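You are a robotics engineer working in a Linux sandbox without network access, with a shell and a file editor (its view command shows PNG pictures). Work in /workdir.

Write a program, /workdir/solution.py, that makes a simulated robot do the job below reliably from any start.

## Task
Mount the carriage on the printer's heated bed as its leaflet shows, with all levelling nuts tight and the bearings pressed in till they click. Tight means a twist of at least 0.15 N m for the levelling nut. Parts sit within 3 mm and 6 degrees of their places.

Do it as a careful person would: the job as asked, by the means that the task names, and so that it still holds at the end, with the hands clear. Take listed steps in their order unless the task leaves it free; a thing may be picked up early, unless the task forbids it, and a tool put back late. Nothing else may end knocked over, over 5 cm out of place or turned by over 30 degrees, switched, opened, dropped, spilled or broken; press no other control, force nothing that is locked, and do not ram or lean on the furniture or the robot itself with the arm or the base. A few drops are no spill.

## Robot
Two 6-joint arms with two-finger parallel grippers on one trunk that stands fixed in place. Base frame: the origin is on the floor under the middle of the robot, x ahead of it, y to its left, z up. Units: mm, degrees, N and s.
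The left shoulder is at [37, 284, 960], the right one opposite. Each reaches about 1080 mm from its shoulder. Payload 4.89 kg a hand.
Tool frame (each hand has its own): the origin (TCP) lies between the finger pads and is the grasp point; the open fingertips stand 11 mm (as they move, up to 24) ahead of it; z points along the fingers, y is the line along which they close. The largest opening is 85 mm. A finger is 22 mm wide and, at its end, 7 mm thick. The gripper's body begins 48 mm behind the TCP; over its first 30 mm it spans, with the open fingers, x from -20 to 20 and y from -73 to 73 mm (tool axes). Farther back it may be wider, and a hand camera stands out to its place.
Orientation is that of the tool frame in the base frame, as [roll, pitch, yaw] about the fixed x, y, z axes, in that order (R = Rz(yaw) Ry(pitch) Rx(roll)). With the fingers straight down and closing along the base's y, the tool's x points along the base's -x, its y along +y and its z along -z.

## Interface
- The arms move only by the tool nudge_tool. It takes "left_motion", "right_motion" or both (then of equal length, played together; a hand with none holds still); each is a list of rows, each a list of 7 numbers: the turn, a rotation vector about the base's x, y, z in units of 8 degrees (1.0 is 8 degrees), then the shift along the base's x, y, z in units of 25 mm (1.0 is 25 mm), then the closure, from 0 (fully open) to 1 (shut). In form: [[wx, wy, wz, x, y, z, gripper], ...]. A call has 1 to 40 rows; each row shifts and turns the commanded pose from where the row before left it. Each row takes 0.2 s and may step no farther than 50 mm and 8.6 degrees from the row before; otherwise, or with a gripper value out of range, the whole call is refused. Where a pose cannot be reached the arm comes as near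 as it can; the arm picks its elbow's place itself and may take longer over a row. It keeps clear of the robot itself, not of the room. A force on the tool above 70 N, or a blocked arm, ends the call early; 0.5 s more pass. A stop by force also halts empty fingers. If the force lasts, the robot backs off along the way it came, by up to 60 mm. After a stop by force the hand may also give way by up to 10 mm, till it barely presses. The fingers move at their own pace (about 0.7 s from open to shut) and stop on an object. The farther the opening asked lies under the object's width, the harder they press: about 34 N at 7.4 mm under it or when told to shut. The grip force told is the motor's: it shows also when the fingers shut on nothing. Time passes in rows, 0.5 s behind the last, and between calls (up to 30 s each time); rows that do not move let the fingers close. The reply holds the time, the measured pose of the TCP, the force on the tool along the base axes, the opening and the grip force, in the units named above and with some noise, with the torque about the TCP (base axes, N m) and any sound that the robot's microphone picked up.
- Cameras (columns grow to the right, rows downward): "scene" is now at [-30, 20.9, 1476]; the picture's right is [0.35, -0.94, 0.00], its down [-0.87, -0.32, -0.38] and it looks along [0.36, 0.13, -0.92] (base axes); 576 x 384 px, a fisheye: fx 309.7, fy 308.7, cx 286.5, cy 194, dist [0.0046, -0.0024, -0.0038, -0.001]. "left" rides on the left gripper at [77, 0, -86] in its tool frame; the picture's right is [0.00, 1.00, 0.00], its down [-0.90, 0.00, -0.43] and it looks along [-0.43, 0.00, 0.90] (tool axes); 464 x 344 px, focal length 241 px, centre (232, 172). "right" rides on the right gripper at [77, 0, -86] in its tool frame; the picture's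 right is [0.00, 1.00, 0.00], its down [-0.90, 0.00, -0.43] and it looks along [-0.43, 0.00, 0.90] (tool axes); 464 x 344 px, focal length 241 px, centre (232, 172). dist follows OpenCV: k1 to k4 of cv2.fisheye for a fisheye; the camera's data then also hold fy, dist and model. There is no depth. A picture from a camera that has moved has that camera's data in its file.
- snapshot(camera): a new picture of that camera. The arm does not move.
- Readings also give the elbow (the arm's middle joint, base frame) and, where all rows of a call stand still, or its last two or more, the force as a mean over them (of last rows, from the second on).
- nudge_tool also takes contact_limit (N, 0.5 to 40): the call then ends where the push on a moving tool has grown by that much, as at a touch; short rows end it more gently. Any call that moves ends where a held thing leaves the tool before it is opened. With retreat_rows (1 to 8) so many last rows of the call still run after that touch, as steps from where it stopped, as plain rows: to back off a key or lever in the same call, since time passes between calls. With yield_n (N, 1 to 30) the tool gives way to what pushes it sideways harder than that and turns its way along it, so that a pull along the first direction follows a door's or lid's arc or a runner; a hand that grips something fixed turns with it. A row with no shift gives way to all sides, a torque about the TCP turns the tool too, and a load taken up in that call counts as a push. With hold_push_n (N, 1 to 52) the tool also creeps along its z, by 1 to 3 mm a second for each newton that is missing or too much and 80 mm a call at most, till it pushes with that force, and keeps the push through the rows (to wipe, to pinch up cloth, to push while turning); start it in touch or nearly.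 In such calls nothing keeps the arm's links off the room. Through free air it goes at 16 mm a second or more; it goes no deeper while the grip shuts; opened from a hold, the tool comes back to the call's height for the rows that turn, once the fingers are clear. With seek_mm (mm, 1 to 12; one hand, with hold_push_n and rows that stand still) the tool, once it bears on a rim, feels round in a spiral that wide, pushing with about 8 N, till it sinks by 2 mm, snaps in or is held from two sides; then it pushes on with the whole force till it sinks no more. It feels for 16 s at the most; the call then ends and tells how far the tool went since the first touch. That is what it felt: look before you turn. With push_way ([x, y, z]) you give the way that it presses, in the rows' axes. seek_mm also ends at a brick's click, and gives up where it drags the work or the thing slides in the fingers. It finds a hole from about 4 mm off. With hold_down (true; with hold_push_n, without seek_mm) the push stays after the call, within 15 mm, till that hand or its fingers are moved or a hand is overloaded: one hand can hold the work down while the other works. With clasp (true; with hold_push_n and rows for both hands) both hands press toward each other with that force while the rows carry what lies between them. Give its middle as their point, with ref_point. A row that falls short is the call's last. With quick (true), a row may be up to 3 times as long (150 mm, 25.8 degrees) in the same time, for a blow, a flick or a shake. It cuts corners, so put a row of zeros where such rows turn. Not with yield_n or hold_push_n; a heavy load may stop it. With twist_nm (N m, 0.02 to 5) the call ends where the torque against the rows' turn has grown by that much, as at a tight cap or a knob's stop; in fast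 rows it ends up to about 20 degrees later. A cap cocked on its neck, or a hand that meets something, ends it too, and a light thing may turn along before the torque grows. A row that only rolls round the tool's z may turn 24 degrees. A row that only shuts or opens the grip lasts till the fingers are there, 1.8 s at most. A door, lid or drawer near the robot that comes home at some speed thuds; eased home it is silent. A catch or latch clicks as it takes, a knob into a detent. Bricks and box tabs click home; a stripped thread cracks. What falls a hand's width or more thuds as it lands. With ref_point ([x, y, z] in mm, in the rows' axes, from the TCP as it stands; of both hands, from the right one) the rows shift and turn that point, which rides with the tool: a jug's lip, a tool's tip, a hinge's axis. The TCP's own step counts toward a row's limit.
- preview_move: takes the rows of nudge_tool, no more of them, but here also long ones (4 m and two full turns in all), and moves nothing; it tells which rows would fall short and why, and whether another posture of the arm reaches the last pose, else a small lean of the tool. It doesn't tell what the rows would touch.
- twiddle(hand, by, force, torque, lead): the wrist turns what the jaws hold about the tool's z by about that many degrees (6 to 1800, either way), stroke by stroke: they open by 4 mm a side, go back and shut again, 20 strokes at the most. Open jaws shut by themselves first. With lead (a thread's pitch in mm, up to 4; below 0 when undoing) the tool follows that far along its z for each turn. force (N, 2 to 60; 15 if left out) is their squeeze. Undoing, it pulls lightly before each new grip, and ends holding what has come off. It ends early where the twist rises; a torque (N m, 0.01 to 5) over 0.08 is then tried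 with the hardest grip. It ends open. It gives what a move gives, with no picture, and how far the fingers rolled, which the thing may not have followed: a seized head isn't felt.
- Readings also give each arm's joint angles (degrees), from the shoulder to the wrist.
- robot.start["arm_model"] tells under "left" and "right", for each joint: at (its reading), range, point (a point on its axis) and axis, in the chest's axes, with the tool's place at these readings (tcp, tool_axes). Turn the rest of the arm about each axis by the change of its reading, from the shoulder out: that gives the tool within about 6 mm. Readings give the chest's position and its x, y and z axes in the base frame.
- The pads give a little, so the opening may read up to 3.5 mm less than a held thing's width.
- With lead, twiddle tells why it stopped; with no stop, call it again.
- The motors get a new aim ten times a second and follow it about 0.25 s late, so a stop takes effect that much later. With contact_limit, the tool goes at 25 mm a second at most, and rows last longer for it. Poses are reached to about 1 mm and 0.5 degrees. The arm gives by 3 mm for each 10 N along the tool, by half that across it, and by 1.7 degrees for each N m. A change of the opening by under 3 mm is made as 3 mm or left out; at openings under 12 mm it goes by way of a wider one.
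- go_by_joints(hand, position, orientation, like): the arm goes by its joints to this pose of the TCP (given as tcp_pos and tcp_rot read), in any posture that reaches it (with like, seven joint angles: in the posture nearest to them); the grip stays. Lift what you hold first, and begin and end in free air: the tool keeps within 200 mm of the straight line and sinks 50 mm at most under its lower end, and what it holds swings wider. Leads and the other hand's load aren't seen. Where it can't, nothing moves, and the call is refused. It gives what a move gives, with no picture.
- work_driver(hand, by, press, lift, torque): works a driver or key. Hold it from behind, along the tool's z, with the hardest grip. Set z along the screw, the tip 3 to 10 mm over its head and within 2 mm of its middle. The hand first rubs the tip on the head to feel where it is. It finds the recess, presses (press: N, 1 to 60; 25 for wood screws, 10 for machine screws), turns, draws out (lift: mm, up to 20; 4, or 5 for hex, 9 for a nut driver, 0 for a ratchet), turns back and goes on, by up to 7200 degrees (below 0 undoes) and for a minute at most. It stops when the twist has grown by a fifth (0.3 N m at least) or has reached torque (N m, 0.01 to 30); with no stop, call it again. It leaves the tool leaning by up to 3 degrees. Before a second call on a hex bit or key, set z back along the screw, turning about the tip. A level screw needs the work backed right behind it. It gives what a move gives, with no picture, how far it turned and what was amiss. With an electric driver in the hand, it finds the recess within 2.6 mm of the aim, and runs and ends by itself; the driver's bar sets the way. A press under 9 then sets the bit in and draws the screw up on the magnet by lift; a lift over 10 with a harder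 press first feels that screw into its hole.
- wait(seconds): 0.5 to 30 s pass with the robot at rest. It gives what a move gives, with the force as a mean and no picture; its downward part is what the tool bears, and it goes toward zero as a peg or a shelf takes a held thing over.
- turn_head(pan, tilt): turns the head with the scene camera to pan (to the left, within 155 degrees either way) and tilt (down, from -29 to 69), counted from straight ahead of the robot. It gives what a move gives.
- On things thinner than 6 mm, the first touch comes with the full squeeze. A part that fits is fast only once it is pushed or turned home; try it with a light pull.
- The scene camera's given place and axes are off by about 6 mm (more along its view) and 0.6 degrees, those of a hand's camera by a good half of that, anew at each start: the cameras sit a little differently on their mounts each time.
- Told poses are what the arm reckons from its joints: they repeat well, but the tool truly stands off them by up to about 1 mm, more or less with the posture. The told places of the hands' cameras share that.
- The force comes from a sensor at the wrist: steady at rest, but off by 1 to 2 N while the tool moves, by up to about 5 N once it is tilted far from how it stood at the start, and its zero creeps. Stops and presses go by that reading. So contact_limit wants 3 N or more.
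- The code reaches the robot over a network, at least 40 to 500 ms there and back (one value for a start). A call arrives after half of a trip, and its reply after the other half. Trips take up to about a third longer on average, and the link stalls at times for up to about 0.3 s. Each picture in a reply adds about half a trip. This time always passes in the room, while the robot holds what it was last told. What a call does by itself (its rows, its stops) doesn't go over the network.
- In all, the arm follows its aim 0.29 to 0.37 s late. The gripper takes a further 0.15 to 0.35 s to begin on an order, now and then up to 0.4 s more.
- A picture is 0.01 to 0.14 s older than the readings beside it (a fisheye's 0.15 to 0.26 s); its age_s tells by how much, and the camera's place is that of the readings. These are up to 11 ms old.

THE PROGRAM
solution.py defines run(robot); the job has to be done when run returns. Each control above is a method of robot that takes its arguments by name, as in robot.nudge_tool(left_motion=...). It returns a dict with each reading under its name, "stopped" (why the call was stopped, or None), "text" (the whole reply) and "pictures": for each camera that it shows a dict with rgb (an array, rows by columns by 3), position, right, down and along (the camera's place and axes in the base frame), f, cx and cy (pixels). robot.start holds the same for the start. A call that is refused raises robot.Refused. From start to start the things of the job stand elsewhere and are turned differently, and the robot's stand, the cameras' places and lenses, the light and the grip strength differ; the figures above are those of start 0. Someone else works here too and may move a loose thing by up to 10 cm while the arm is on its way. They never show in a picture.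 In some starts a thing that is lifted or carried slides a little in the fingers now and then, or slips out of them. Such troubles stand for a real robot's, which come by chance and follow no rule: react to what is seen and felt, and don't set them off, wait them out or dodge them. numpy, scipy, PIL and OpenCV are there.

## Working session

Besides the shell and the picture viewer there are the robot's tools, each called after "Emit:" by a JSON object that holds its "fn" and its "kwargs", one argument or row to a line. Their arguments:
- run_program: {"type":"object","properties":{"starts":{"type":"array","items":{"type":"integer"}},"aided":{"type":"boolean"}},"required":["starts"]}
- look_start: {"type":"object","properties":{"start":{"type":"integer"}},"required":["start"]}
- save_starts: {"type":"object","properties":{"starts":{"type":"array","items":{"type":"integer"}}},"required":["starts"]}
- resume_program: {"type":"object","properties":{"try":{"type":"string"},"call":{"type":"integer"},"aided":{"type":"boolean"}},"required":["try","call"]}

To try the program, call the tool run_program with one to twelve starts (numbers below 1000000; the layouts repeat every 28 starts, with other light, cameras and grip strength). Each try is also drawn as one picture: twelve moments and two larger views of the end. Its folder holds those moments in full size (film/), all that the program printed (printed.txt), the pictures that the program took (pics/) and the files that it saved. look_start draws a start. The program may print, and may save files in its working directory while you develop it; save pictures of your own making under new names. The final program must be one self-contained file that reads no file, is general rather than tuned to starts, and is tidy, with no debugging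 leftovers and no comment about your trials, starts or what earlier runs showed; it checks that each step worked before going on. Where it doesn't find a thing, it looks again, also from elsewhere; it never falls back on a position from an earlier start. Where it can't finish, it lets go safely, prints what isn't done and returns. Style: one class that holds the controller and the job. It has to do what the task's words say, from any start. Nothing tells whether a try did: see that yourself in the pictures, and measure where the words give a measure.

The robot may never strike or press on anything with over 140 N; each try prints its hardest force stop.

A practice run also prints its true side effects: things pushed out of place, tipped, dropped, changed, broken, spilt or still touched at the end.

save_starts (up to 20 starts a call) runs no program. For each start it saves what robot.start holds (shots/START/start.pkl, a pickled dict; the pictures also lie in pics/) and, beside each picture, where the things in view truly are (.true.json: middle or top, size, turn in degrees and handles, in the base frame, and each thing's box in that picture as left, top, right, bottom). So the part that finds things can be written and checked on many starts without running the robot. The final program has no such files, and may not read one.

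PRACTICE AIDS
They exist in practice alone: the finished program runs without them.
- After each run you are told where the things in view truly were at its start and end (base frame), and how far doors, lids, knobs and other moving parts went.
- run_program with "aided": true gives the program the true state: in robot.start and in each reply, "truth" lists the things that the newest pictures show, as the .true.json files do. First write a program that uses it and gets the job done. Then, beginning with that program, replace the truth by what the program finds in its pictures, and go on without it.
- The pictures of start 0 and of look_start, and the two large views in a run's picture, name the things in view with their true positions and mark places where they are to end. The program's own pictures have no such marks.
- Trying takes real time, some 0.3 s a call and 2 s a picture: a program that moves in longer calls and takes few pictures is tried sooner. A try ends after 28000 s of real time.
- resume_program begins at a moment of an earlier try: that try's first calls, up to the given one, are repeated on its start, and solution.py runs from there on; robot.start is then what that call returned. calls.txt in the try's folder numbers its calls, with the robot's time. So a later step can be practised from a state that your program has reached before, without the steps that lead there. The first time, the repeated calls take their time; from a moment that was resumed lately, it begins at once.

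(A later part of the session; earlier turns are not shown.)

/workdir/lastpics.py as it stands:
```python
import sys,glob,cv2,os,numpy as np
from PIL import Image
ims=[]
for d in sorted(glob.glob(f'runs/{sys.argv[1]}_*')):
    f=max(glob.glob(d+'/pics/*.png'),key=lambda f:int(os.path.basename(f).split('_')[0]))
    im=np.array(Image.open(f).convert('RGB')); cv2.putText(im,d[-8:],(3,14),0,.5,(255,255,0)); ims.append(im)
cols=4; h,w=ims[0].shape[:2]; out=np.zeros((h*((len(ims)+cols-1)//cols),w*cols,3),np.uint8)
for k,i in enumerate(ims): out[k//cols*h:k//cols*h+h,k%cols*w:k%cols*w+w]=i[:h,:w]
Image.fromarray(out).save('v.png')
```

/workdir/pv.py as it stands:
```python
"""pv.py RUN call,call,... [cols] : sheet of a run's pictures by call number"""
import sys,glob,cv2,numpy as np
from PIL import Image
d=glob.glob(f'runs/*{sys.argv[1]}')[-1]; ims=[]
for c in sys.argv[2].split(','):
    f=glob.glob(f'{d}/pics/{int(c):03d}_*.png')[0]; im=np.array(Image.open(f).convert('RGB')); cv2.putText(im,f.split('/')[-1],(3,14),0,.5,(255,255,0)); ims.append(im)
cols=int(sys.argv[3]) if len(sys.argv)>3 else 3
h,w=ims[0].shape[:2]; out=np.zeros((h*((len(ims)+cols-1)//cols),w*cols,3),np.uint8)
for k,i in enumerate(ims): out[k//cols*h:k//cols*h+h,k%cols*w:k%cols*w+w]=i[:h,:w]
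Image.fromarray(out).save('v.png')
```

Emit:
{"fn": "run_program", "kwargs": {
  "starts": [184,185,186,187,188,189,190,191,192,193,201,209],
  "aided": false
}}

```text
start 184: the program ran to its end; ended at 1304 s after 679 calls; force stops 0; side effects: none; picture: runs/034_start184/film.png
truly, at the start (base frame, mm): heated bed middle [890.0, 66.0, 759.0], turned 8.0 degrees; bed carriage middle [912.0, 268.0, 763.0], turned 4.0 degrees; silicone spacer middle [687.0, 138.0, 749.0], turned -71.0 degrees; silicone spacer middle [684.0, 60.0, 749.0], turned 68.0 degrees; silicone spacer middle [734.0, 62.0, 749.0], turned -127.0 degrees; silicone spacer middle [697.0, 18.0, 749.0], turned 62.0 degrees; levelling nut middle [680.0, -251.0, 747.0], turned 85.0 degrees; linear bearing middle [722.0, -48.0, 747.0], turned 25.0 degrees; levelling nut middle [784.0, -101.0, 747.0], turned -132.0 degrees; linear bearing middle [751.0, -252.0, 747.0], turned 63.0 degrees; levelling nut middle [719.0, -147.0, 747.0], turned 128.0 degrees; linear bearing middle [824.0, -187.0, 747.0], turned -151.0 degrees; levelling nut middle [1003.0, -181.0, 747.0], turned 6.0 degrees; linear bearing middle [997.0, -63.0, 747.0], turned 167.0 degrees; red lead middle [730.0, -367.0, 742.0]; blue lead middle [820.0, -367.0, 742.0]
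truly, at the end (base frame, mm): heated bed middle [782.0, 19.0, 759.0], turned 8.0 degrees; bed carriage middle [782.0, 19.0, 774.0], turned 8.0 degrees; silicone spacer middle [711.0, -57.0, 754.0], turned 8.0 degrees; silicone spacer middle [693.0, 73.0, 754.0], turned -11.0 degrees; levelling nut middle [870.0, -35.0, 774.0], turned -103.0 degrees; linear bearing middle [804.0, 54.0, 775.0], turned 9.0 degrees; levelling nut middle [851.0, 96.0, 774.0], turned 143.0 degrees; levelling nut middle [693.0, 73.0, 774.0], turned 133.0 degrees; linear bearing middle [750.0, 47.0, 775.0], turned -172.0 degrees; levelling nut middle [712.0, -58.0, 774.0], turned 58.0 degrees; red plug middle [707.0, -482.0, 746.0], turned -180.0 degrees
The carriage is mounted.

start 185: the program ran to its end; ended at 1147 s after 601 calls; force stops 0; side effects: none; picture: runs/034_start185/film.png
truly, at the start (base frame, mm): heated bed middle [805.0, 50.0, 759.0], turned -90.0 degrees; bed carriage middle [863.0, 323.0, 763.0], turned -79.0 degrees; silicone spacer middle [669.0, 178.0, 749.0], turned 51.0 degrees; silicone spacer middle [682.0, 108.0, 749.0], turned -74.0 degrees; silicone spacer middle [649.0, 360.0, 749.0], turned -59.0 degrees; silicone spacer middle [651.0, 277.0, 749.0], turned 145.0 degrees; levelling nut middle [671.0, -20.0, 747.0], turned -167.0 degrees; levelling nut middle [648.0, -87.0, 747.0], turned -146.0 degrees; linear bearing middle [792.0, -93.0, 747.0], turned 29.0 degrees; levelling nut middle [762.0, -225.0, 747.0], turned -153.0 degrees; linear bearing middle [980.0, -174.0, 747.0], turned 51.0 degrees; levelling nut middle [725.0, -140.0, 747.0], turned 48.0 degrees; linear bearing middle [676.0, -237.0, 747.0], turned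 -49.0 degrees; red lead middle [680.0, -367.0, 742.0]; blue lead middle [770.0, -367.0, 742.0]; red plug middle [657.0, -482.0, 746.0], turned -180.0 degrees
truly, at the end (base frame, mm): heated bed middle [806.0, 51.0, 759.0], turned -91.0 degrees; bed carriage middle [806.0, 52.0, 774.0], turned -92.0 degrees; silicone spacer middle [873.0, 130.0, 754.0], turned -20.0 degrees; silicone spacer middle [738.0, -27.0, 754.0], turned -130.0 degrees; silicone spacer middle [742.0, 132.0, 754.0], turned 111.0 degrees; levelling nut middle [870.0, -30.0, 774.0], turned -103.0 degrees; linear bearing middle [837.0, 24.0, 775.0], turned 88.0 degrees; levelling nut middle [873.0, 130.0, 774.0], turned 77.0 degrees; linear bearing middle [775.0, 80.0, 775.0], turned 89.0 degrees; levelling nut middle [738.0, -27.0, 774.0], turned -161.0 degrees; linear bearing middle [773.0, 26.0, 775.0], turned 88.0 degrees; levelling nut middle [741.0, 133.0, 774.0], turned -8.0 degrees; linear bearing middle [839.0, 78.0, 775.0], turned -92.0 degrees; red plug middle [657.0, -482.0, 746.0], turned -180.0 degrees; red lead middle [680.0, -367.0, 742.0]; yellow plug middle [657.0, -577.0, 746.0], turned 0.0 degrees
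Looking again: the fingers did not close on the spacer
The carriage is mounted.

start 186: the program ran to its end; ended at 1413 s after 666 calls; force stops 0; side effects: none; picture: runs/034_start186/film.png
truly, at the start (base frame, mm): heated bed middle [873.0, -56.0, 759.0], turned -175.0 degrees; bed carriage middle [858.0, 181.0, 763.0], turned 13.0 degrees; silicone spacer middle [711.0, 164.0, 749.0], turned -157.0 degrees; silicone spacer middle [705.0, 260.0, 749.0], turned -92.0 degrees; silicone spacer middle [692.0, 48.0, 749.0], turned 30.0 degrees; silicone spacer middle [704.0, 90.0, 749.0], turned 8.0 degrees; levelling nut middle [701.0, -98.0, 747.0], turned -175.0 degrees; linear bearing middle [826.0, -326.0, 747.0], turned -73.0 degrees; levelling nut middle [742.0, -234.0, 747.0], turned -116.0 degrees; levelling nut middle [679.0, -236.0, 747.0], turned 168.0 degrees; linear bearing middle [721.0, -174.0, 747.0], turned 59.0 degrees; levelling nut middle [770.0, -345.0, 747.0], turned 16.0 degrees; linear bearing middle [835.0, -212.0, 747.0], turned 97.0 degrees; red lead middle [730.0, -467.0, 742.0]; blue lead middle [820.0, -467.0, 742.0]; red plug middle [707.0, -582.0, 746.0], turned -180.0 degrees
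truly, at the end (base frame, mm): heated bed middle [806.0, -27.0, 759.0], turned -175.0 degrees; bed carriage middle [807.0, -26.0, 774.0], turned 5.0 degrees; silicone spacer middle [721.0, 32.0, 754.0], turned -132.0 degrees; levelling nut middle [721.0, 32.0, 774.0], turned 167.0 degrees; levelling nut middle [892.0, -85.0, 774.0], turned 23.0 degrees; levelling nut middle [880.0, 46.0, 774.0], turned 47.0 degrees; linear bearing middle [831.0, 8.0, 775.0], turned 4.0 degrees; levelling nut middle [733.0, -100.0, 774.0], turned -33.0 degrees; linear bearing middle [837.0, -56.0, 775.0], turned -174.0 degrees
Looking again: the spacer does not sit at its place
The carriage is mounted.

start 187: the program ran to its end; ended at 1246 s after 631 calls; force stops 0; side effects: none; picture: runs/034_start187/film.png
truly, at the start (base frame, mm): heated bed middle [767.0, -17.0, 759.0], turned -90.0 degrees; bed carriage middle [814.0, 223.0, 763.0], turned 122.0 degrees; silicone spacer middle [617.0, -96.0, 749.0], turned -149.0 degrees; silicone spacer middle [641.0, 256.0, 749.0], turned -38.0 degrees; silicone spacer middle [614.0, 316.0, 749.0], turned 108.0 degrees; silicone spacer middle [652.0, 157.0, 749.0], turned -54.0 degrees; levelling nut middle [896.0, 22.0, 747.0], turned -91.0 degrees; linear bearing middle [639.0, -143.0, 747.0], turned -93.0 degrees; levelling nut middle [634.0, 30.0, 747.0], turned 100.0 degrees; linear bearing middle [962.0, -228.0, 747.0], turned 89.0 degrees; levelling nut middle [759.0, -263.0, 747.0], turned -53.0 degrees; linear bearing middle [894.0, -81.0, 747.0], turned -123.0 degrees; levelling nut middle [679.0, -254.0, 747.0], turned -163.0 degrees; linear bearing middle [698.0, -208.0, 747.0], turned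 172.0 degrees; red lead middle [680.0, -417.0, 742.0]; blue lead middle [770.0, -417.0, 742.0]
truly, at the end (base frame, mm): heated bed middle [766.0, -16.0, 759.0], turned -91.0 degrees; bed carriage middle [766.0, -16.0, 774.0], turned 89.0 degrees; silicone spacer middle [831.0, -96.0, 754.0], turned -24.0 degrees; silicone spacer middle [699.0, -95.0, 754.0], turned 72.0 degrees; silicone spacer middle [700.0, 65.0, 754.0], turned 164.0 degrees; levelling nut middle [699.0, -95.0, 774.0], turned -65.0 degrees; linear bearing middle [735.0, 12.0, 775.0], turned -90.0 degrees; levelling nut middle [831.0, -96.0, 774.0], turned 171.0 degrees; levelling nut middle [832.0, 64.0, 774.0], turned -170.0 degrees; linear bearing middle [734.0, -42.0, 775.0], turned -91.0 degrees; levelling nut middle [700.0, 65.0, 774.0], turned 43.0 degrees; red lead middle [680.0, -417.0, 742.0]; red plug middle [657.0, -532.0, 746.0], turned -180.0 degrees
The carriage is mounted.

start 188: the program ran to its end; ended at 1475 s after 747 calls; force stops 0; side effects: none; picture: runs/034_start188/film.png
truly, at the start (base frame, mm): heated bed middle [855.0, -50.0, 759.0], turned -90.0 degrees; bed carriage middle [840.0, 179.0, 763.0], turned -6.0 degrees; silicone spacer middle [707.0, 82.0, 749.0], turned 18.0 degrees; silicone spacer middle [711.0, 16.0, 749.0], turned -114.0 degrees; silicone spacer middle [713.0, 273.0, 749.0], turned -48.0 degrees; silicone spacer middle [680.0, -156.0, 749.0], turned 140.0 degrees; levelling nut middle [774.0, -358.0, 747.0], turned 42.0 degrees; linear bearing middle [969.0, -311.0, 747.0], turned -84.0 degrees; levelling nut middle [976.0, -202.0, 747.0], turned 47.0 degrees; linear bearing middle [675.0, -331.0,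 747.0], turned 34.0 degrees; levelling nut middle [717.0, -100.0, 747.0], turned 178.0 degrees; linear bearing middle [705.0, -216.0, 747.0], turned 2.0 degrees; levelling nut middle [686.0, -271.0, 747.0], turned -96.0 degrees; linear bearing middle [810.0, -258.0, 752.0], turned 55.0 degrees; carriage rest middle [840.0, 179.0, 746.0], turned -6.0 degrees; red lead middle [730.0, -467.0, 742.0]
truly, at the end (base frame, mm): heated bed middle [807.0, -38.0, 759.0], turned -91.0 degrees; bed carriage middle [807.0, -38.0, 774.0], turned -91.0 degrees; silicone spacer middle [872.0, -118.0, 754.0], turned -33.0 degrees; silicone spacer middle [742.0, 43.0, 754.0], turned 141.0 degrees; levelling nut middle [742.0, 43.0, 774.0], turned 6.0 degrees; levelling nut middle [740.0, -117.0, 774.0], turned 59.0 degrees; linear bearing middle [839.0, -65.0, 775.0], turned 90.0 degrees; levelling nut middle [872.0, -119.0, 774.0], turned -107.0 degrees; levelling nut middle [874.0, 41.0, 774.0], turned 146.0 degrees
Looking again: the fingers did not close on the nut
The carriage is mounted.

start 189: the program ran to its end; ended at 1162 s after 632 calls; force stops 0; side effects: none; picture: runs/034_start189/film.png
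truly, at the start (base frame, mm): heated bed middle [805.0, 115.0, 759.0], turned -88.0 degrees; bed carriage middle [817.0, 327.0, 763.0], turned -5.0 degrees; silicone spacer middle [635.0, 162.0, 749.0], turned 90.0 degrees; silicone spacer middle [649.0, 89.0, 749.0], turned -23.0 degrees; silicone spacer middle [690.0, 432.0, 749.0], turned -96.0 degrees; silicone spacer middle [737.0, -42.0, 749.0], turned 77.0 degrees; levelling nut middle [643.0, -175.0, 747.0], turned -160.0 degrees; linear bearing middle [960.0, -150.0, 747.0], turned -17.0 degrees; levelling nut middle [746.0, -127.0, 747.0], turned 71.0 degrees; linear bearing middle [908.0, -186.0, 747.0], turned 159.0 degrees; levelling nut middle [668.0, -81.0, 747.0], turned 32.0 degrees; levelling nut middle [655.0, 13.0, 747.0], turned -176.0 degrees; linear bearing middle [694.0, -130.0, 747.0], turned 6.0 degrees; red lead middle [680.0, -317.0, 742.0]; blue lead middle [770.0, -317.0, 742.0]; red plug middle [657.0, -432.0, 746.0], turned -180.0 degrees
truly, at the end (base frame, mm): heated bed middle [808.0, 117.0, 759.0], turned -90.0 degrees; bed carriage middle [809.0, 117.0, 774.0], turned -90.0 degrees; silicone spacer middle [874.0, 37.0, 754.0], turned -91.0 degrees; silicone spacer middle [743.0, 37.0, 754.0], turned -67.0 degrees; levelling nut middle [874.0, 197.0, 774.0], turned 38.0 degrees; linear bearing middle [841.0, 144.0, 775.0], turned 91.0 degrees; levelling nut middle [743.0, 36.0, 774.0], turned 95.0 degrees; linear bearing middle [777.0, 143.0, 775.0], turned -89.0 degrees; levelling nut middle [742.0, 196.0, 774.0], turned -25.0 degrees; linear bearing middle [777.0, 89.0, 775.0], turned 90.0 degrees; levelling nut middle [875.0, 37.0, 774.0], turned -79.0 degrees; linear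 bearing middle [841.0, 90.0, 775.0], turned 91.0 degrees; red plug middle [657.0, -432.0, 746.0], turned -180.0 degrees; yellow plug middle [657.0, -527.0, 746.0], turned 0.0 degrees; red lead middle [680.0, -317.0, 742.0]; red plug middle [703.0, -432.0, 746.0], turned 180.0 degrees
Looking again: the fingers did not close on the spacer
The carriage is mounted.

start 190: the program ran to its end; ended at 1298 s after 618 calls; force stops 0; side effects: none; picture: runs/034_start190/film.png
truly, at the start (base frame, mm): heated bed middle [790.0, -101.0, 759.0], turned -94.0 degrees; bed carriage middle [851.0, 121.0, 763.0], turned 171.0 degrees; silicone spacer middle [934.0, -34.0, 749.0], turned 141.0 degrees; silicone spacer middle [656.0, -146.0, 749.0], turned -1.0 degrees; silicone spacer middle [690.0, 35.0, 749.0], turned 124.0 degrees; silicone spacer middle [728.0, -280.0, 749.0], turned 170.0 degrees; linear bearing middle [731.0, -390.0, 747.0], turned -95.0 degrees; levelling nut middle [684.0, -312.0, 747.0], turned -12.0 degrees; linear bearing middle [636.0, -100.0, 747.0], turned 49.0 degrees; levelling nut middle [1020.0, -296.0, 747.0], turned -7.0 degrees; linear bearing middle [783.0, -306.0, 747.0], turned -20.0 degrees; levelling nut middle [653.0, -246.0, 747.0], turned 66.0 degrees; linear bearing middle [784.0, -251.0, 747.0], turned -85.0 degrees; red lead middle [680.0, -517.0, 742.0]; red plug middle [657.0, -632.0, 746.0], turned -180.0 degrees; blue lead middle [770.0, -517.0, 742.0]
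truly, at the end (base frame, mm): heated bed middle [792.0, -99.0, 759.0], turned -94.0 degrees; bed carriage middle [792.0, -100.0, 774.0], turned 86.0 degrees; silicone spacer middle [719.0, -174.0, 754.0], turned -155.0 degrees; silicone spacer middle [731.0, -15.0, 754.0], turned 17.0 degrees; levelling nut middle [731.0, -15.0, 774.0], turned 17.0 degrees; linear bearing middle [826.0, -75.0, 775.0], turned -95.0 degrees; levelling nut middle [852.0, -184.0, 774.0], turned 133.0 degrees; linear bearing middle [762.0, -70.0, 775.0], turned 87.0 degrees; levelling nut middle [720.0, -175.0, 774.0], turned 4.0 degrees; levelling nut middle [863.0, -24.0, 774.0], turned -108.0 degrees; linear bearing middle [822.0, -129.0, 775.0], turned -93.0 degrees; red lead middle [680.0, -517.0, 742.0]
Looking again: the fingers did not close on the spacer
The carriage is mounted.

start 191: the program ran to its end; ended at 1249 s after 602 calls; force stops 0; side effects: none; picture: runs/034_start191/film.png
truly, at the start (base frame, mm): heated bed middle [721.0, -88.0, 759.0], turned -126.0 degrees; bed carriage middle [518.0, 117.0, 763.0], turned -20.0 degrees; silicone spacer middle [499.0, -78.0, 749.0], turned 164.0 degrees; silicone spacer middle [434.0, 7.0, 749.0], turned -26.0 degrees; silicone spacer middle [561.0, -42.0, 749.0], turned 97.0 degrees; silicone spacer middle [626.0, 28.0, 749.0], turned -149.0 degrees; levelling nut middle [971.0, -111.0, 747.0], turned 61.0 degrees; linear bearing middle [872.0, -39.0, 747.0], turned -28.0 degrees; levelling nut middle [760.0, -349.0, 747.0], turned -143.0 degrees; linear bearing middle [698.0, -291.0, 747.0], turned -172.0 degrees; levelling nut middle [788.0, -292.0, 747.0], turned -2.0 degrees;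 linear bearing middle [815.0, 46.0, 747.0], turned 97.0 degrees; levelling nut middle [647.0, -255.0, 747.0], turned 175.0 degrees; linear bearing middle [771.0, -233.0, 747.0], turned -166.0 degrees; carriage rest middle [540.0, 92.0, 746.0], turned 69.0 degrees; printer bed leaflet middle [864.0, 185.0, 873.0], turned -43.0 degrees
truly, at the end (base frame, mm): heated bed middle [723.0, -91.0, 759.0], turned -129.0 degrees; bed carriage middle [724.0, -91.0, 774.0], turned 52.0 degrees; silicone spacer middle [725.0, -195.0, 754.0], turned -66.0 degrees; silicone spacer middle [722.0, 13.0, 754.0], turned -70.0 degrees; silicone spacer middle [622.0, -112.0, 754.0], turned 134.0 degrees; silicone spacer middle [824.0, -70.0, 754.0], turned 81.0 degrees; levelling nut middle [825.0, -70.0, 774.0], turned -161.0 degrees; linear bearing middle [732.0, -132.0, 775.0], turned 52.0 degrees; levelling nut middle [725.0, -195.0, 774.0], turned -106.0 degrees; linear bearing middle [716.0, -50.0, 775.0], turned -128.0 degrees; levelling nut middle [622.0, -112.0, 774.0], turned -65.0 degrees; linear bearing middle [766.0, -90.0, 775.0], turned 51.0 degrees; levelling nut middle [722.0, 13.0, 774.0], turned 52.0 degrees; linear bearing middle [682.0, -92.0, 775.0], turned -129.0 degrees
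Looking again: the fingers did not close on the nut
The carriage is mounted.

start 192: the program ran to its end; ended at 1786 s after 841 calls; force stops 0; side effects: none; picture: runs/034_start192/film.png
truly, at the start (base frame, mm): heated bed middle [805.0, 100.0, 759.0], turned -90.0 degrees; bed carriage middle [863.0, 340.0, 763.0], turned 11.0 degrees; silicone spacer middle [664.0, 178.0, 749.0], turned 146.0 degrees; silicone spacer middle [686.0, 375.0, 749.0], turned 112.0 degrees; silicone spacer middle [705.0, 255.0, 749.0], turned 77.0 degrees; silicone spacer middle [719.0, 295.0, 749.0], turned 58.0 degrees; levelling nut middle [941.0, 127.0, 747.0], turned -14.0 degrees; linear bearing middle [697.0, -81.0, 747.0], turned -160.0 degrees; levelling nut middle [947.0, -47.0, 747.0], turned 118.0 degrees; linear bearing middle [678.0, 19.0, 747.0], turned 167.0 degrees; levelling nut middle [766.0, -106.0, 747.0], turned -138.0 degrees; linear bearing middle [628.0, -132.0, 747.0], turned 144.0 degrees; levelling nut middle [643.0, 80.0, 747.0], turned -172.0 degrees; linear bearing middle [791.0, -171.0, 747.0], turned 92.0 degrees; red lead middle [680.0, -317.0, 742.0]; blue lead middle [770.0, -317.0, 742.0]
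truly, at the end (base frame, mm): heated bed middle [800.0, 107.0, 759.0], turned -91.0 degrees; bed carriage middle [801.0, 107.0, 774.0], turned -91.0 degrees; silicone spacer middle [865.0, 26.0, 754.0], turned -49.0 degrees; silicone spacer middle [733.0, 28.0, 754.0], turned 79.0 degrees; levelling nut middle [735.0, 188.0, 774.0], turned -80.0 degrees; linear bearing middle [832.0, 80.0, 775.0], turned -92.0 degrees; levelling nut middle [733.0, 28.0, 774.0], turned 85.0 degrees; levelling nut middle [867.0, 186.0, 774.0], turned 74.0 degrees; linear bearing middle [833.0, 134.0, 775.0], turned 89.0 degrees; levelling nut middle [865.0, 26.0, 774.0], turned -100.0 degrees; red plug middle [657.0, -432.0, 746.0], turned -180.0 degrees; yellow plug middle [657.0, -527.0, 746.0], turned 0.0 degrees; red lead middle [680.0, -317.0, 742.0]; red plug middle [703.0, -432.0, 746.0], turned 180.0 degrees
Looking again: stopped in row 4 (left hand): the held thing left the tool; the commanded pose is now the measured one
Looking again: the fingers did not close on the nut
Looking again: stopped in row 4 (right hand): the held thing left the tool; the commanded pose is now the measured one
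Looking again: stopped in row 1 (right hand): the held thing left the tool; the commanded pose is now the measured one
Looking again: stopped in row 3 (right hand): the held thing left the tool; the commanded pose is now the measured one
Looking again: the hand met something beside the part
The carriage is mounted.

start 193: the program ran to its end; ended at 1237 s after 649 calls; force stops 0; side effects: none; picture: runs/034_start193/film.png
truly, at the start (base frame, mm): heated bed middle [625.0, -68.0, 759.0], turned -45.0 degrees; bed carriage middle [467.0, 130.0, 763.0], turned 48.0 degrees; silicone spacer middle [408.0, -71.0, 749.0], turned 131.0 degrees; silicone spacer middle [545.0, -228.0, 749.0], turned 141.0 degrees; silicone spacer middle [479.0, -111.0, 749.0], turned -32.0 degrees; levelling nut middle [806.0, -290.0, 747.0], turned 24.0 degrees; linear bearing middle [725.0, -269.0, 747.0], turned -104.0 degrees; levelling nut middle [633.0, -281.0, 747.0], turned 26.0 degrees; linear bearing middle [900.0, -221.0, 747.0], turned 112.0 degrees; levelling nut middle [945.0, -133.0, 747.0], turned -61.0 degrees; linear bearing middle [740.0, 39.0, 747.0], turned -176.0 degrees; levelling nut middle [830.0, -31.0, 747.0], turned 68.0 degrees; linear bearing middle [761.0, -442.0, 747.0], turned -73.0 degrees; red lead middle [846.0, -450.0, 742.0]; printer bed leaflet middle [901.0, 127.0, 873.0], turned -44.0 degrees; red plug middle [912.0, -549.0, 746.0], turned -135.0 degrees
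truly, at the end (base frame, mm): heated bed middle [625.0, -68.0, 759.0], turned -46.0 degrees; bed carriage middle [625.0, -68.0, 774.0], turned -46.0 degrees; silicone spacer middle [523.0, -57.0, 754.0], turned 123.0 degrees; levelling nut middle [729.0, -79.0, 774.0], turned 104.0 degrees; linear bearing middle [584.0, -71.0, 775.0], turned -45.0 degrees; levelling nut middle [634.0, -171.0, 774.0], turned 45.0 degrees; linear bearing middle [667.0, -66.0, 775.0], turned -45.0 degrees; levelling nut middle [617.0, 36.0, 774.0], turned 172.0 degrees; linear bearing middle [621.0, -110.0, 775.0], turned -46.0 degrees; levelling nut middle [522.0, -57.0, 774.0], turned 0.0 degrees; linear bearing middle [630.0, -27.0, 775.0], turned 134.0 degrees; carriage rest middle [467.0, 130.0, 746.0], turned 48.0 degrees
Looking again: the fingers did not close on the nut
Looking again: the hand met something beside the part
The carriage is mounted.

start 201: the program ran to its end; ended at 2238 s after 1115 calls; force stops 0; side effects: none; picture: runs/034_start201/film.png
truly, at the start (base frame, mm): heated bed middle [711.0, 16.0, 759.0], turned -54.0 degrees; bed carriage middle [521.0, 183.0, 763.0], turned 47.0 degrees; silicone spacer middle [660.0, -153.0, 749.0], turned -172.0 degrees; silicone spacer middle [557.0, -33.0, 749.0], turned 152.0 degrees; silicone spacer middle [459.0, 45.0, 749.0], turned 47.0 degrees; silicone spacer middle [500.0, -12.0, 749.0], turned -30.0 degrees; levelling nut middle [747.0, -192.0, 747.0], turned -128.0 degrees; linear bearing middle [811.0, -168.0, 747.0], turned -171.0 degrees; levelling nut middle [823.0, -289.0, 747.0], turned 165.0 degrees; linear bearing middle [919.0, -4.0, 747.0], turned 16.0 degrees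; levelling nut middle [708.0, -247.0, 747.0], turned 131.0 degrees; linear bearing middle [994.0, -18.0, 747.0], turned 24.0 degrees; levelling nut middle [594.0, -119.0, 747.0], turned -110.0 degrees; linear bearing middle [1023.0, -118.0, 747.0], turned -41.0 degrees; printer bed leaflet middle [882.0, 246.0, 873.0], turned -51.0 degrees; red lead middle [917.0, -380.0, 742.0]
truly, at the end (base frame, mm): heated bed middle [712.0, 18.0, 759.0], turned -54.0 degrees; bed carriage middle [711.0, 18.0, 774.0], turned -55.0 degrees; silicone spacer middle [705.0, -85.0, 754.0], turned -92.0 degrees; silicone spacer middle [611.0, 44.0, 754.0], turned -54.0 degrees; levelling nut middle [718.0, 121.0, 774.0], turned 95.0 degrees; linear bearing middle [670.0, 21.0, 775.0], turned -55.0 degrees; levelling nut middle [611.0, 44.0, 774.0], turned 116.0 degrees; linear bearing middle [701.0, -23.0, 775.0], turned -55.0 degrees; levelling nut middle [705.0, -86.0, 774.0], turned -178.0 degrees; linear bearing middle [722.0, 58.0, 775.0], turned 125.0 degrees; levelling nut middle [812.0, -9.0, 774.0], turned 84.0 degrees; linear bearing middle [753.0, 14.0, 775.0], turned -55.0 degrees; carriage rest middle [521.0, 183.0, 746.0], turned 47.0 degrees
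Looking again: stopped in row 6 (right hand): the held thing left the tool; the commanded pose is now the measured one
Looking again: there is no bearing where one was seen
Looking again: there is no bearing where one was seen
Looking again: there is no bearing where one was seen
Looking again: there is no bearing where one was seen
Looking again: there is no bearing where one was seen
Looking again: there is no bearing where one was seen
Looking again: there is no bearing where one was seen
Looking again: no bearing is in sight and within reach
Looking again: no bearing is in sight and within reach
Looking again: there is no bearing where one was seen
Looking again: no bearing is in sight and within reach
Looking again: stopped in row 4 (right hand): the held thing left the tool; the commanded pose is now the measured one
The carriage is mounted.

start 209: the program ran to its end; ended at 1323 s after 661 calls; force stops 0; side effects: none; picture: runs/034_start209/film.png
truly, at the start (base frame, mm): heated bed middle [812.0, 23.0, 759.0], turned 92.0 degrees; bed carriage middle [785.0, 275.0, 763.0], turned -176.0 degrees; silicone spacer middle [741.0, 163.0, 749.0], turned 86.0 degrees; silicone spacer middle [629.0, 236.0, 749.0], turned 85.0 degrees; silicone spacer middle [642.0, 20.0, 749.0], turned 61.0 degrees; silicone spacer middle [682.0, -198.0, 749.0], turned -9.0 degrees; levelling nut middle [674.0, -38.0, 747.0], turned 78.0 degrees; linear bearing middle [777.0, -157.0, 747.0], turned -54.0 degrees; levelling nut middle [764.0, -229.0, 747.0], turned 25.0 degrees; linear bearing middle [700.0, -268.0, 747.0], turned -168.0 degrees; levelling nut middle [637.0, 177.0, 747.0], turned -159.0 degrees; linear bearing middle [695.0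, -158.0, 747.0], turned -173.0 degrees; levelling nut middle [666.0, -100.0, 747.0], turned -175.0 degrees; linear bearing middle [897.0, -290.0, 747.0], turned 96.0 degrees; red lead middle [680.0, -417.0, 742.0]; blue lead middle [770.0, -417.0, 742.0]
truly, at the end (base frame, mm): heated bed middle [812.0, 23.0, 759.0], turned 90.0 degrees; bed carriage middle [812.0, 24.0, 774.0], turned 90.0 degrees; silicone spacer middle [746.0, 103.0, 754.0], turned 43.0 degrees; levelling nut middle [879.0, -56.0, 774.0], turned 126.0 degrees; levelling nut middle [747.0, -57.0, 774.0], turned 74.0 degrees; linear bearing middle [780.0, 51.0, 775.0], turned -89.0 degrees; levelling nut middle [878.0, 104.0, 774.0], turned 32.0 degrees; linear bearing middle [844.0, 51.0, 775.0], turned -90.0 degrees; levelling nut middle [746.0, 103.0, 774.0], turned 131.0 degrees; red lead middle [680.0, -417.0, 742.0]; red plug middle [657.0, -532.0, 746.0], turned -180.0 degrees
Looking again: the fingers did not close on the nut
Looking again: stopped in row 7 (right hand): the held thing left the tool; the commanded pose is now the measured one
Looking again: the hand met something beside the part
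The carriage is mounted.
```

```bash
cd /workdir && python3 lastpics.py 034 && python3 - <<'E'
import glob,cv2,numpy as np
from PIL import Image
out=[]
for d in sorted(glob.glob('runs/034_*')):
    f=sorted(glob.glob(d+'/film/*.png'))[-1]
    out.append((d,np.array(Image.open(f).convert('RGB'))))
h,w=out[0][1].shape[:2]
sheet=np.zeros((3*h,4*w,3),np.uint8)
for k,(d,im) in enumerate(out):
    im=im.copy(); cv2.putText(im,d[-8:],(3,14),0,.5,(255,255,0))
    sheet[k//4*h:k//4*h+h,k%4*w:k%4*w+w]=im
Image.fromarray(sheet).save('v1.png')
E
for s in 186 201; do ls runs/034_start$s/pics | grep png | sort -n | sed 's/.png//;s/_left/L/;s/_right/R/' | tr '\n' ' '; echo; done
```

```text
000L 000R 000_scene 007L 009R 013L 015R 019L 021R 034L 037L 041L 047R 050R 054R 059L 063L 082L 086L 104L 115L 120L 123L 135L 144L 149R 152R 163R 173R 177L 181L 191L 198L 202L 205L 215L 225L 229L 231R 234L 237R 240L 242R 246R 250R 260R 267R 271L 274L 285L 298L 305L 308L 311L 321L 368R 371R 381R 423L 426L 437L 487R 490R 500R 542L 556R 569L 583R 595L 598L 608L 621L 626R 629R 640R 651R 655R 658R 667R 677R 682R 685R 701R 704R 713R 724R 
000L 000R 000_scene 006L 008R 012L 014R 018L 020R 031L 035L 039L 044R 048R 051R 056L 060L 064L 069R 072R 076R 079R 091R 098R 103L 107L 118L 125L 128L 132L 142L 149L 152L 156L 167L 174L 178R 182R 193R 199R 203R 206R 217R 263R 266R 276R 317R 320R 332L 334R 337L 339R 342L 344R 349L 352L 355L 358L 362R 365R 370L 373L 383L 432R 436R 445R 490L 504R 517R 531L 544R 547R 557R 568R 572R 575R 580L 582R 585L 587R 590L 592R 596L 599L 602L 605L 609R 612R 616R 619R 634R 637R 647R 658R 663L 666L 670L 672R 675L 677R 680L 682R 687L 690L 693L 696L 700R 703R 706R 709R 725R 728R 737R 752R 757R 760R 764L 766R 769L 771R 774L 776R 780L 783L 786L 789L 793R 796R 799R 802R 807L 809R 812L 814R 817L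 819R 823L 826L 829L 832L 836R 839R 842R 845R 849L 851R 854L 856R 860L 862R 866L 869L 872L 875L 879R 882R 885R 888R 892L 894R 897L 899R 902L 904R 909L 912L 915L 918L 922R 925R 929L 932L 936L 938R 941L 943R 946L 948R 952L 955L 958L 962L 966R 969R 973L 975R 978L 980R 983L 985R 989L 992L 995L 998L 1002R 1005R 1009L 1011R 1014L 1017R 1020L 1022R 1026L 1029L 1032L 1035L 1039R 1042R 1045R 1048R 1052L 1054R 1057L 1059R 1062L 1064R 1068L 1071L 1074L 1078L 1082R 1085R 1089L 1091R 1094L 1096R 1099L 1101R 1105R 1108R 1124R 1127R 1138L 1140R 1143L 1145R 1148L 1150R 1154R 1157R 1167R 1180R 
```

View /workdir/v.png

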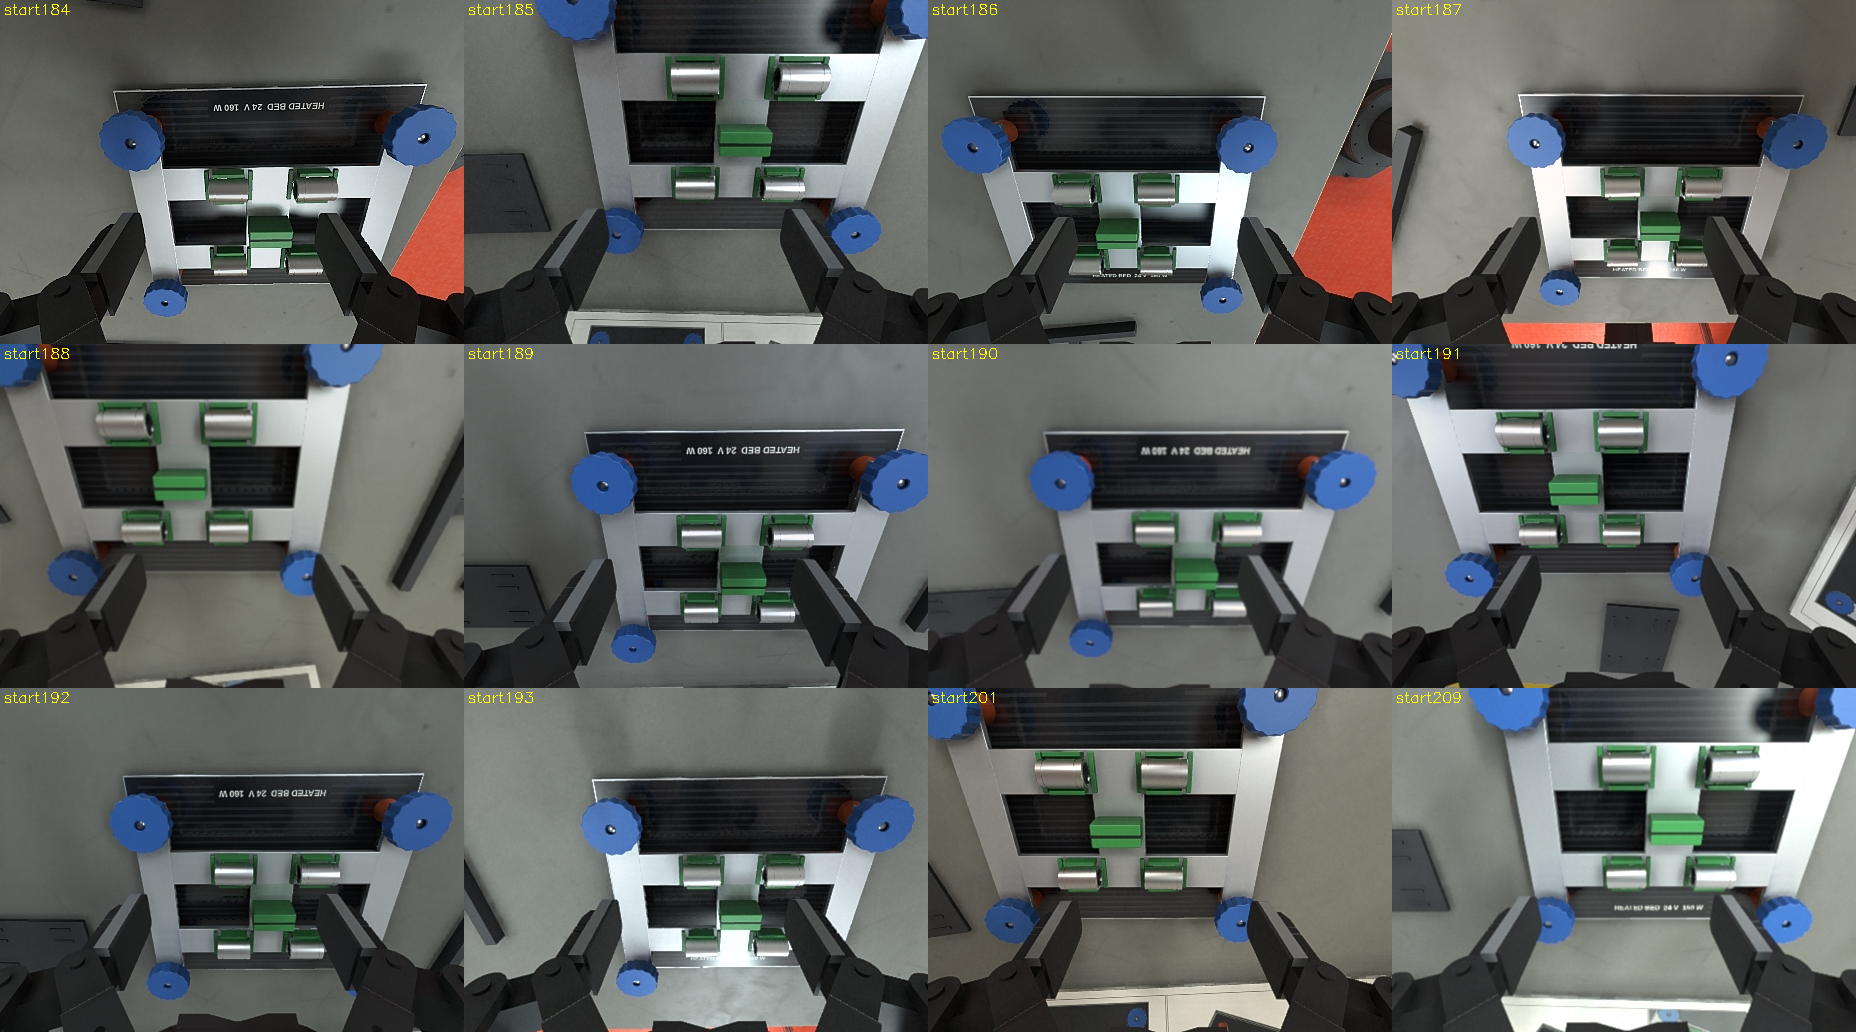

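View /workdir/v1.png

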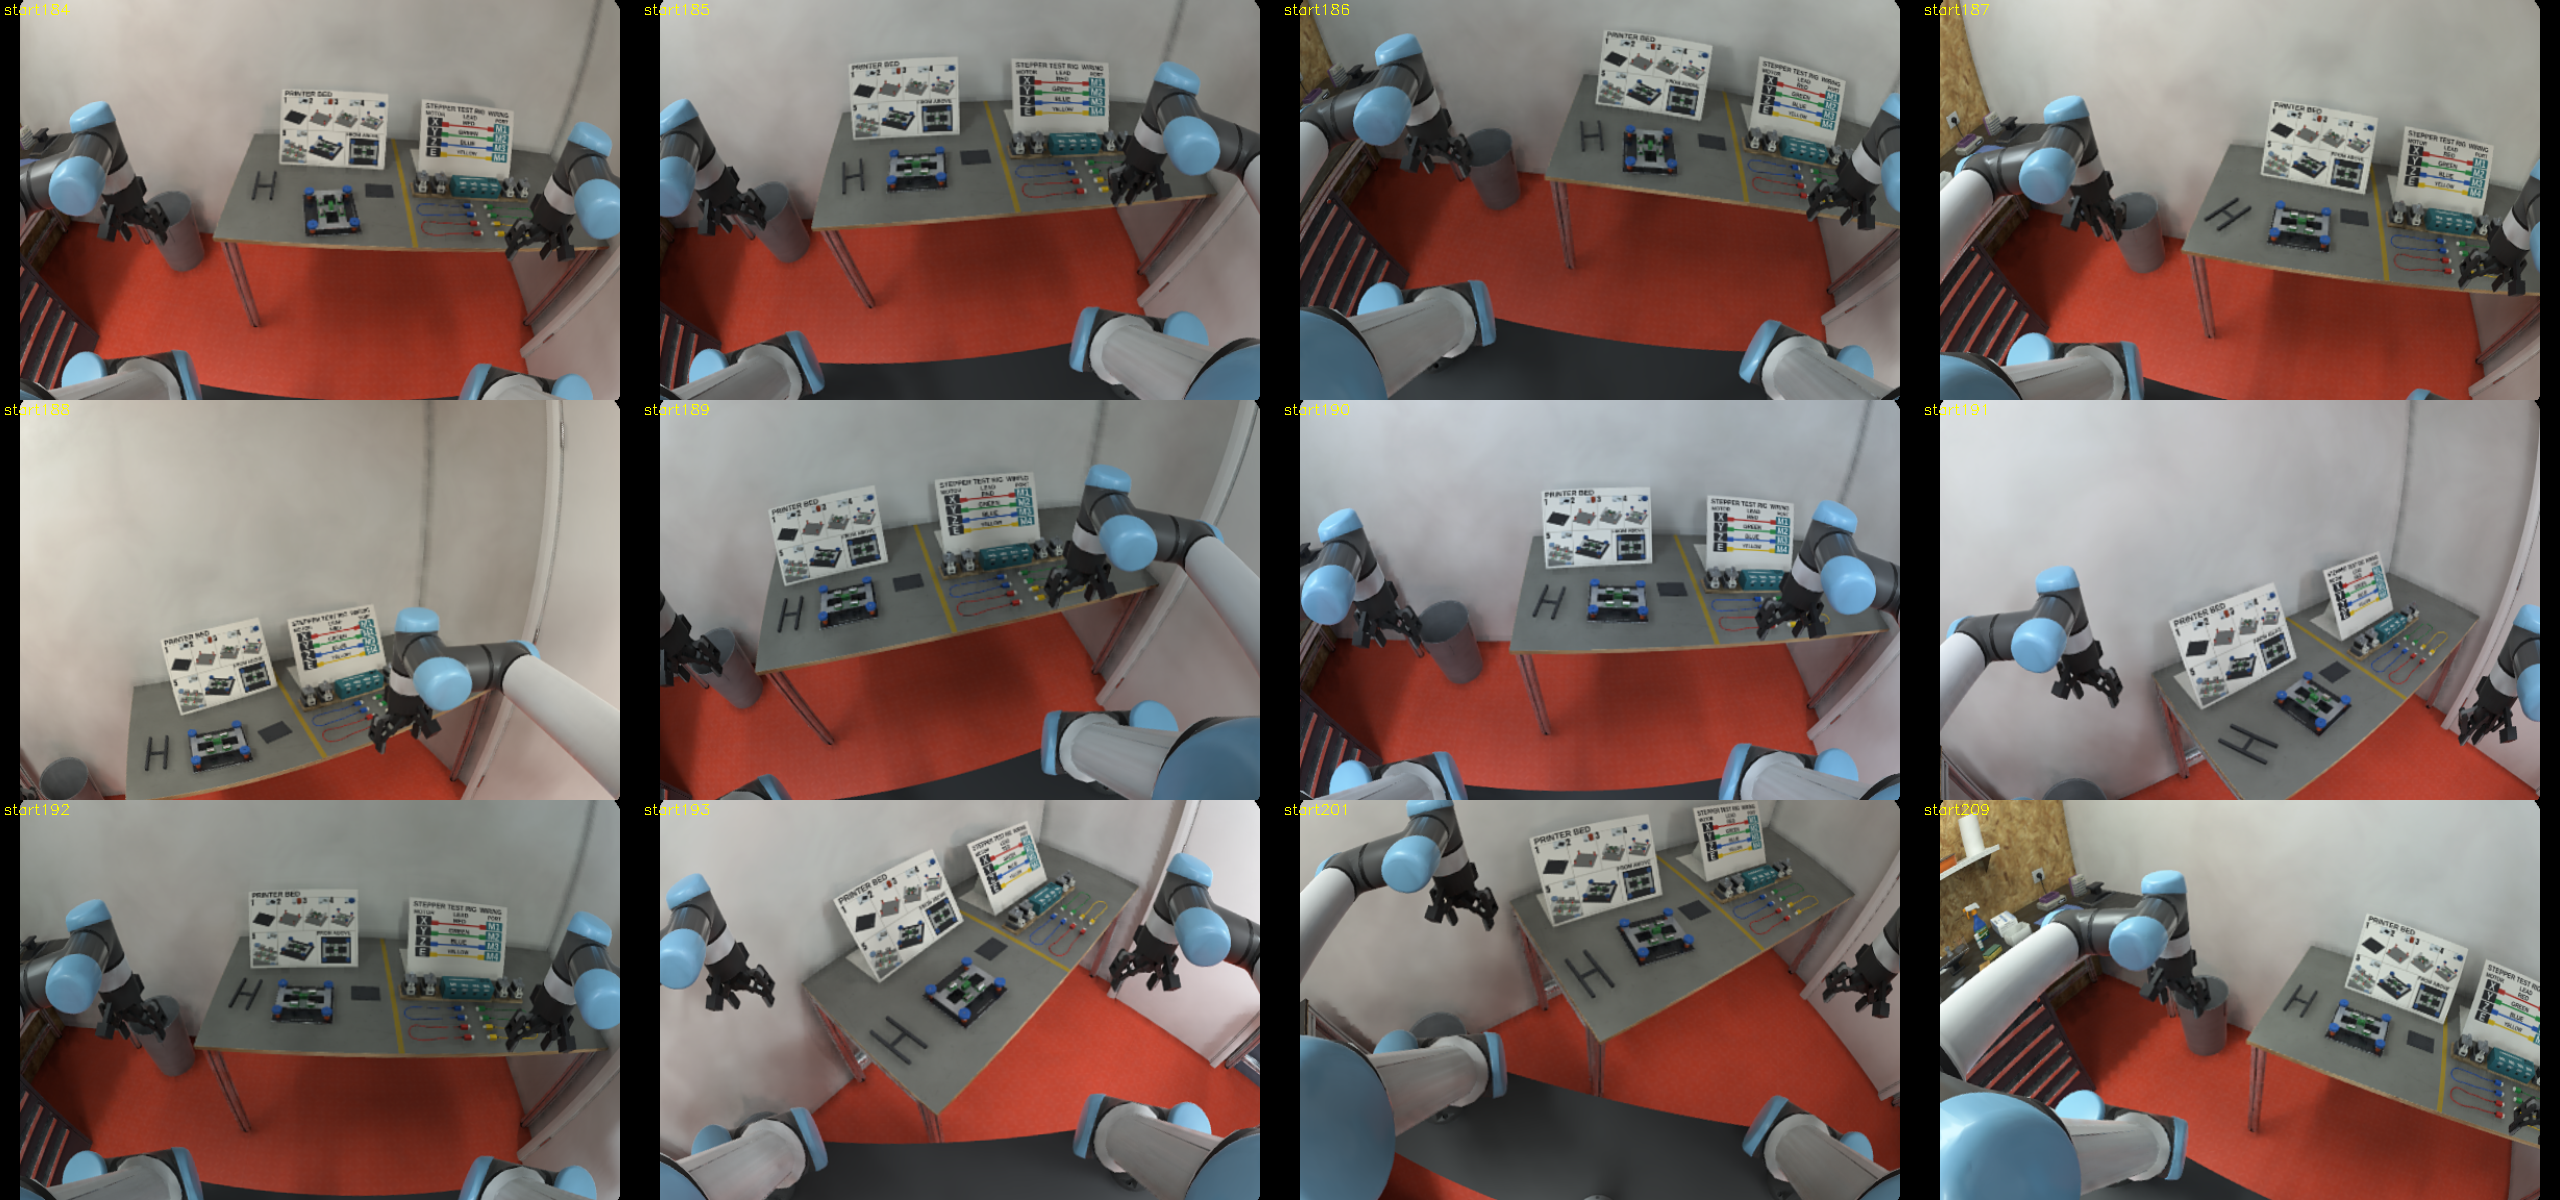

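```bash
cd /workdir && python3 pv.py 034_start186 144,173,198,215,225,234,237,246,250,260,267,285 4 && cp v.png v2.png && python3 pv.py 034_start201 008,014,766,793,796,799,802,1094,1096,1105,1108,1124 4
```

```text
(no output)
```

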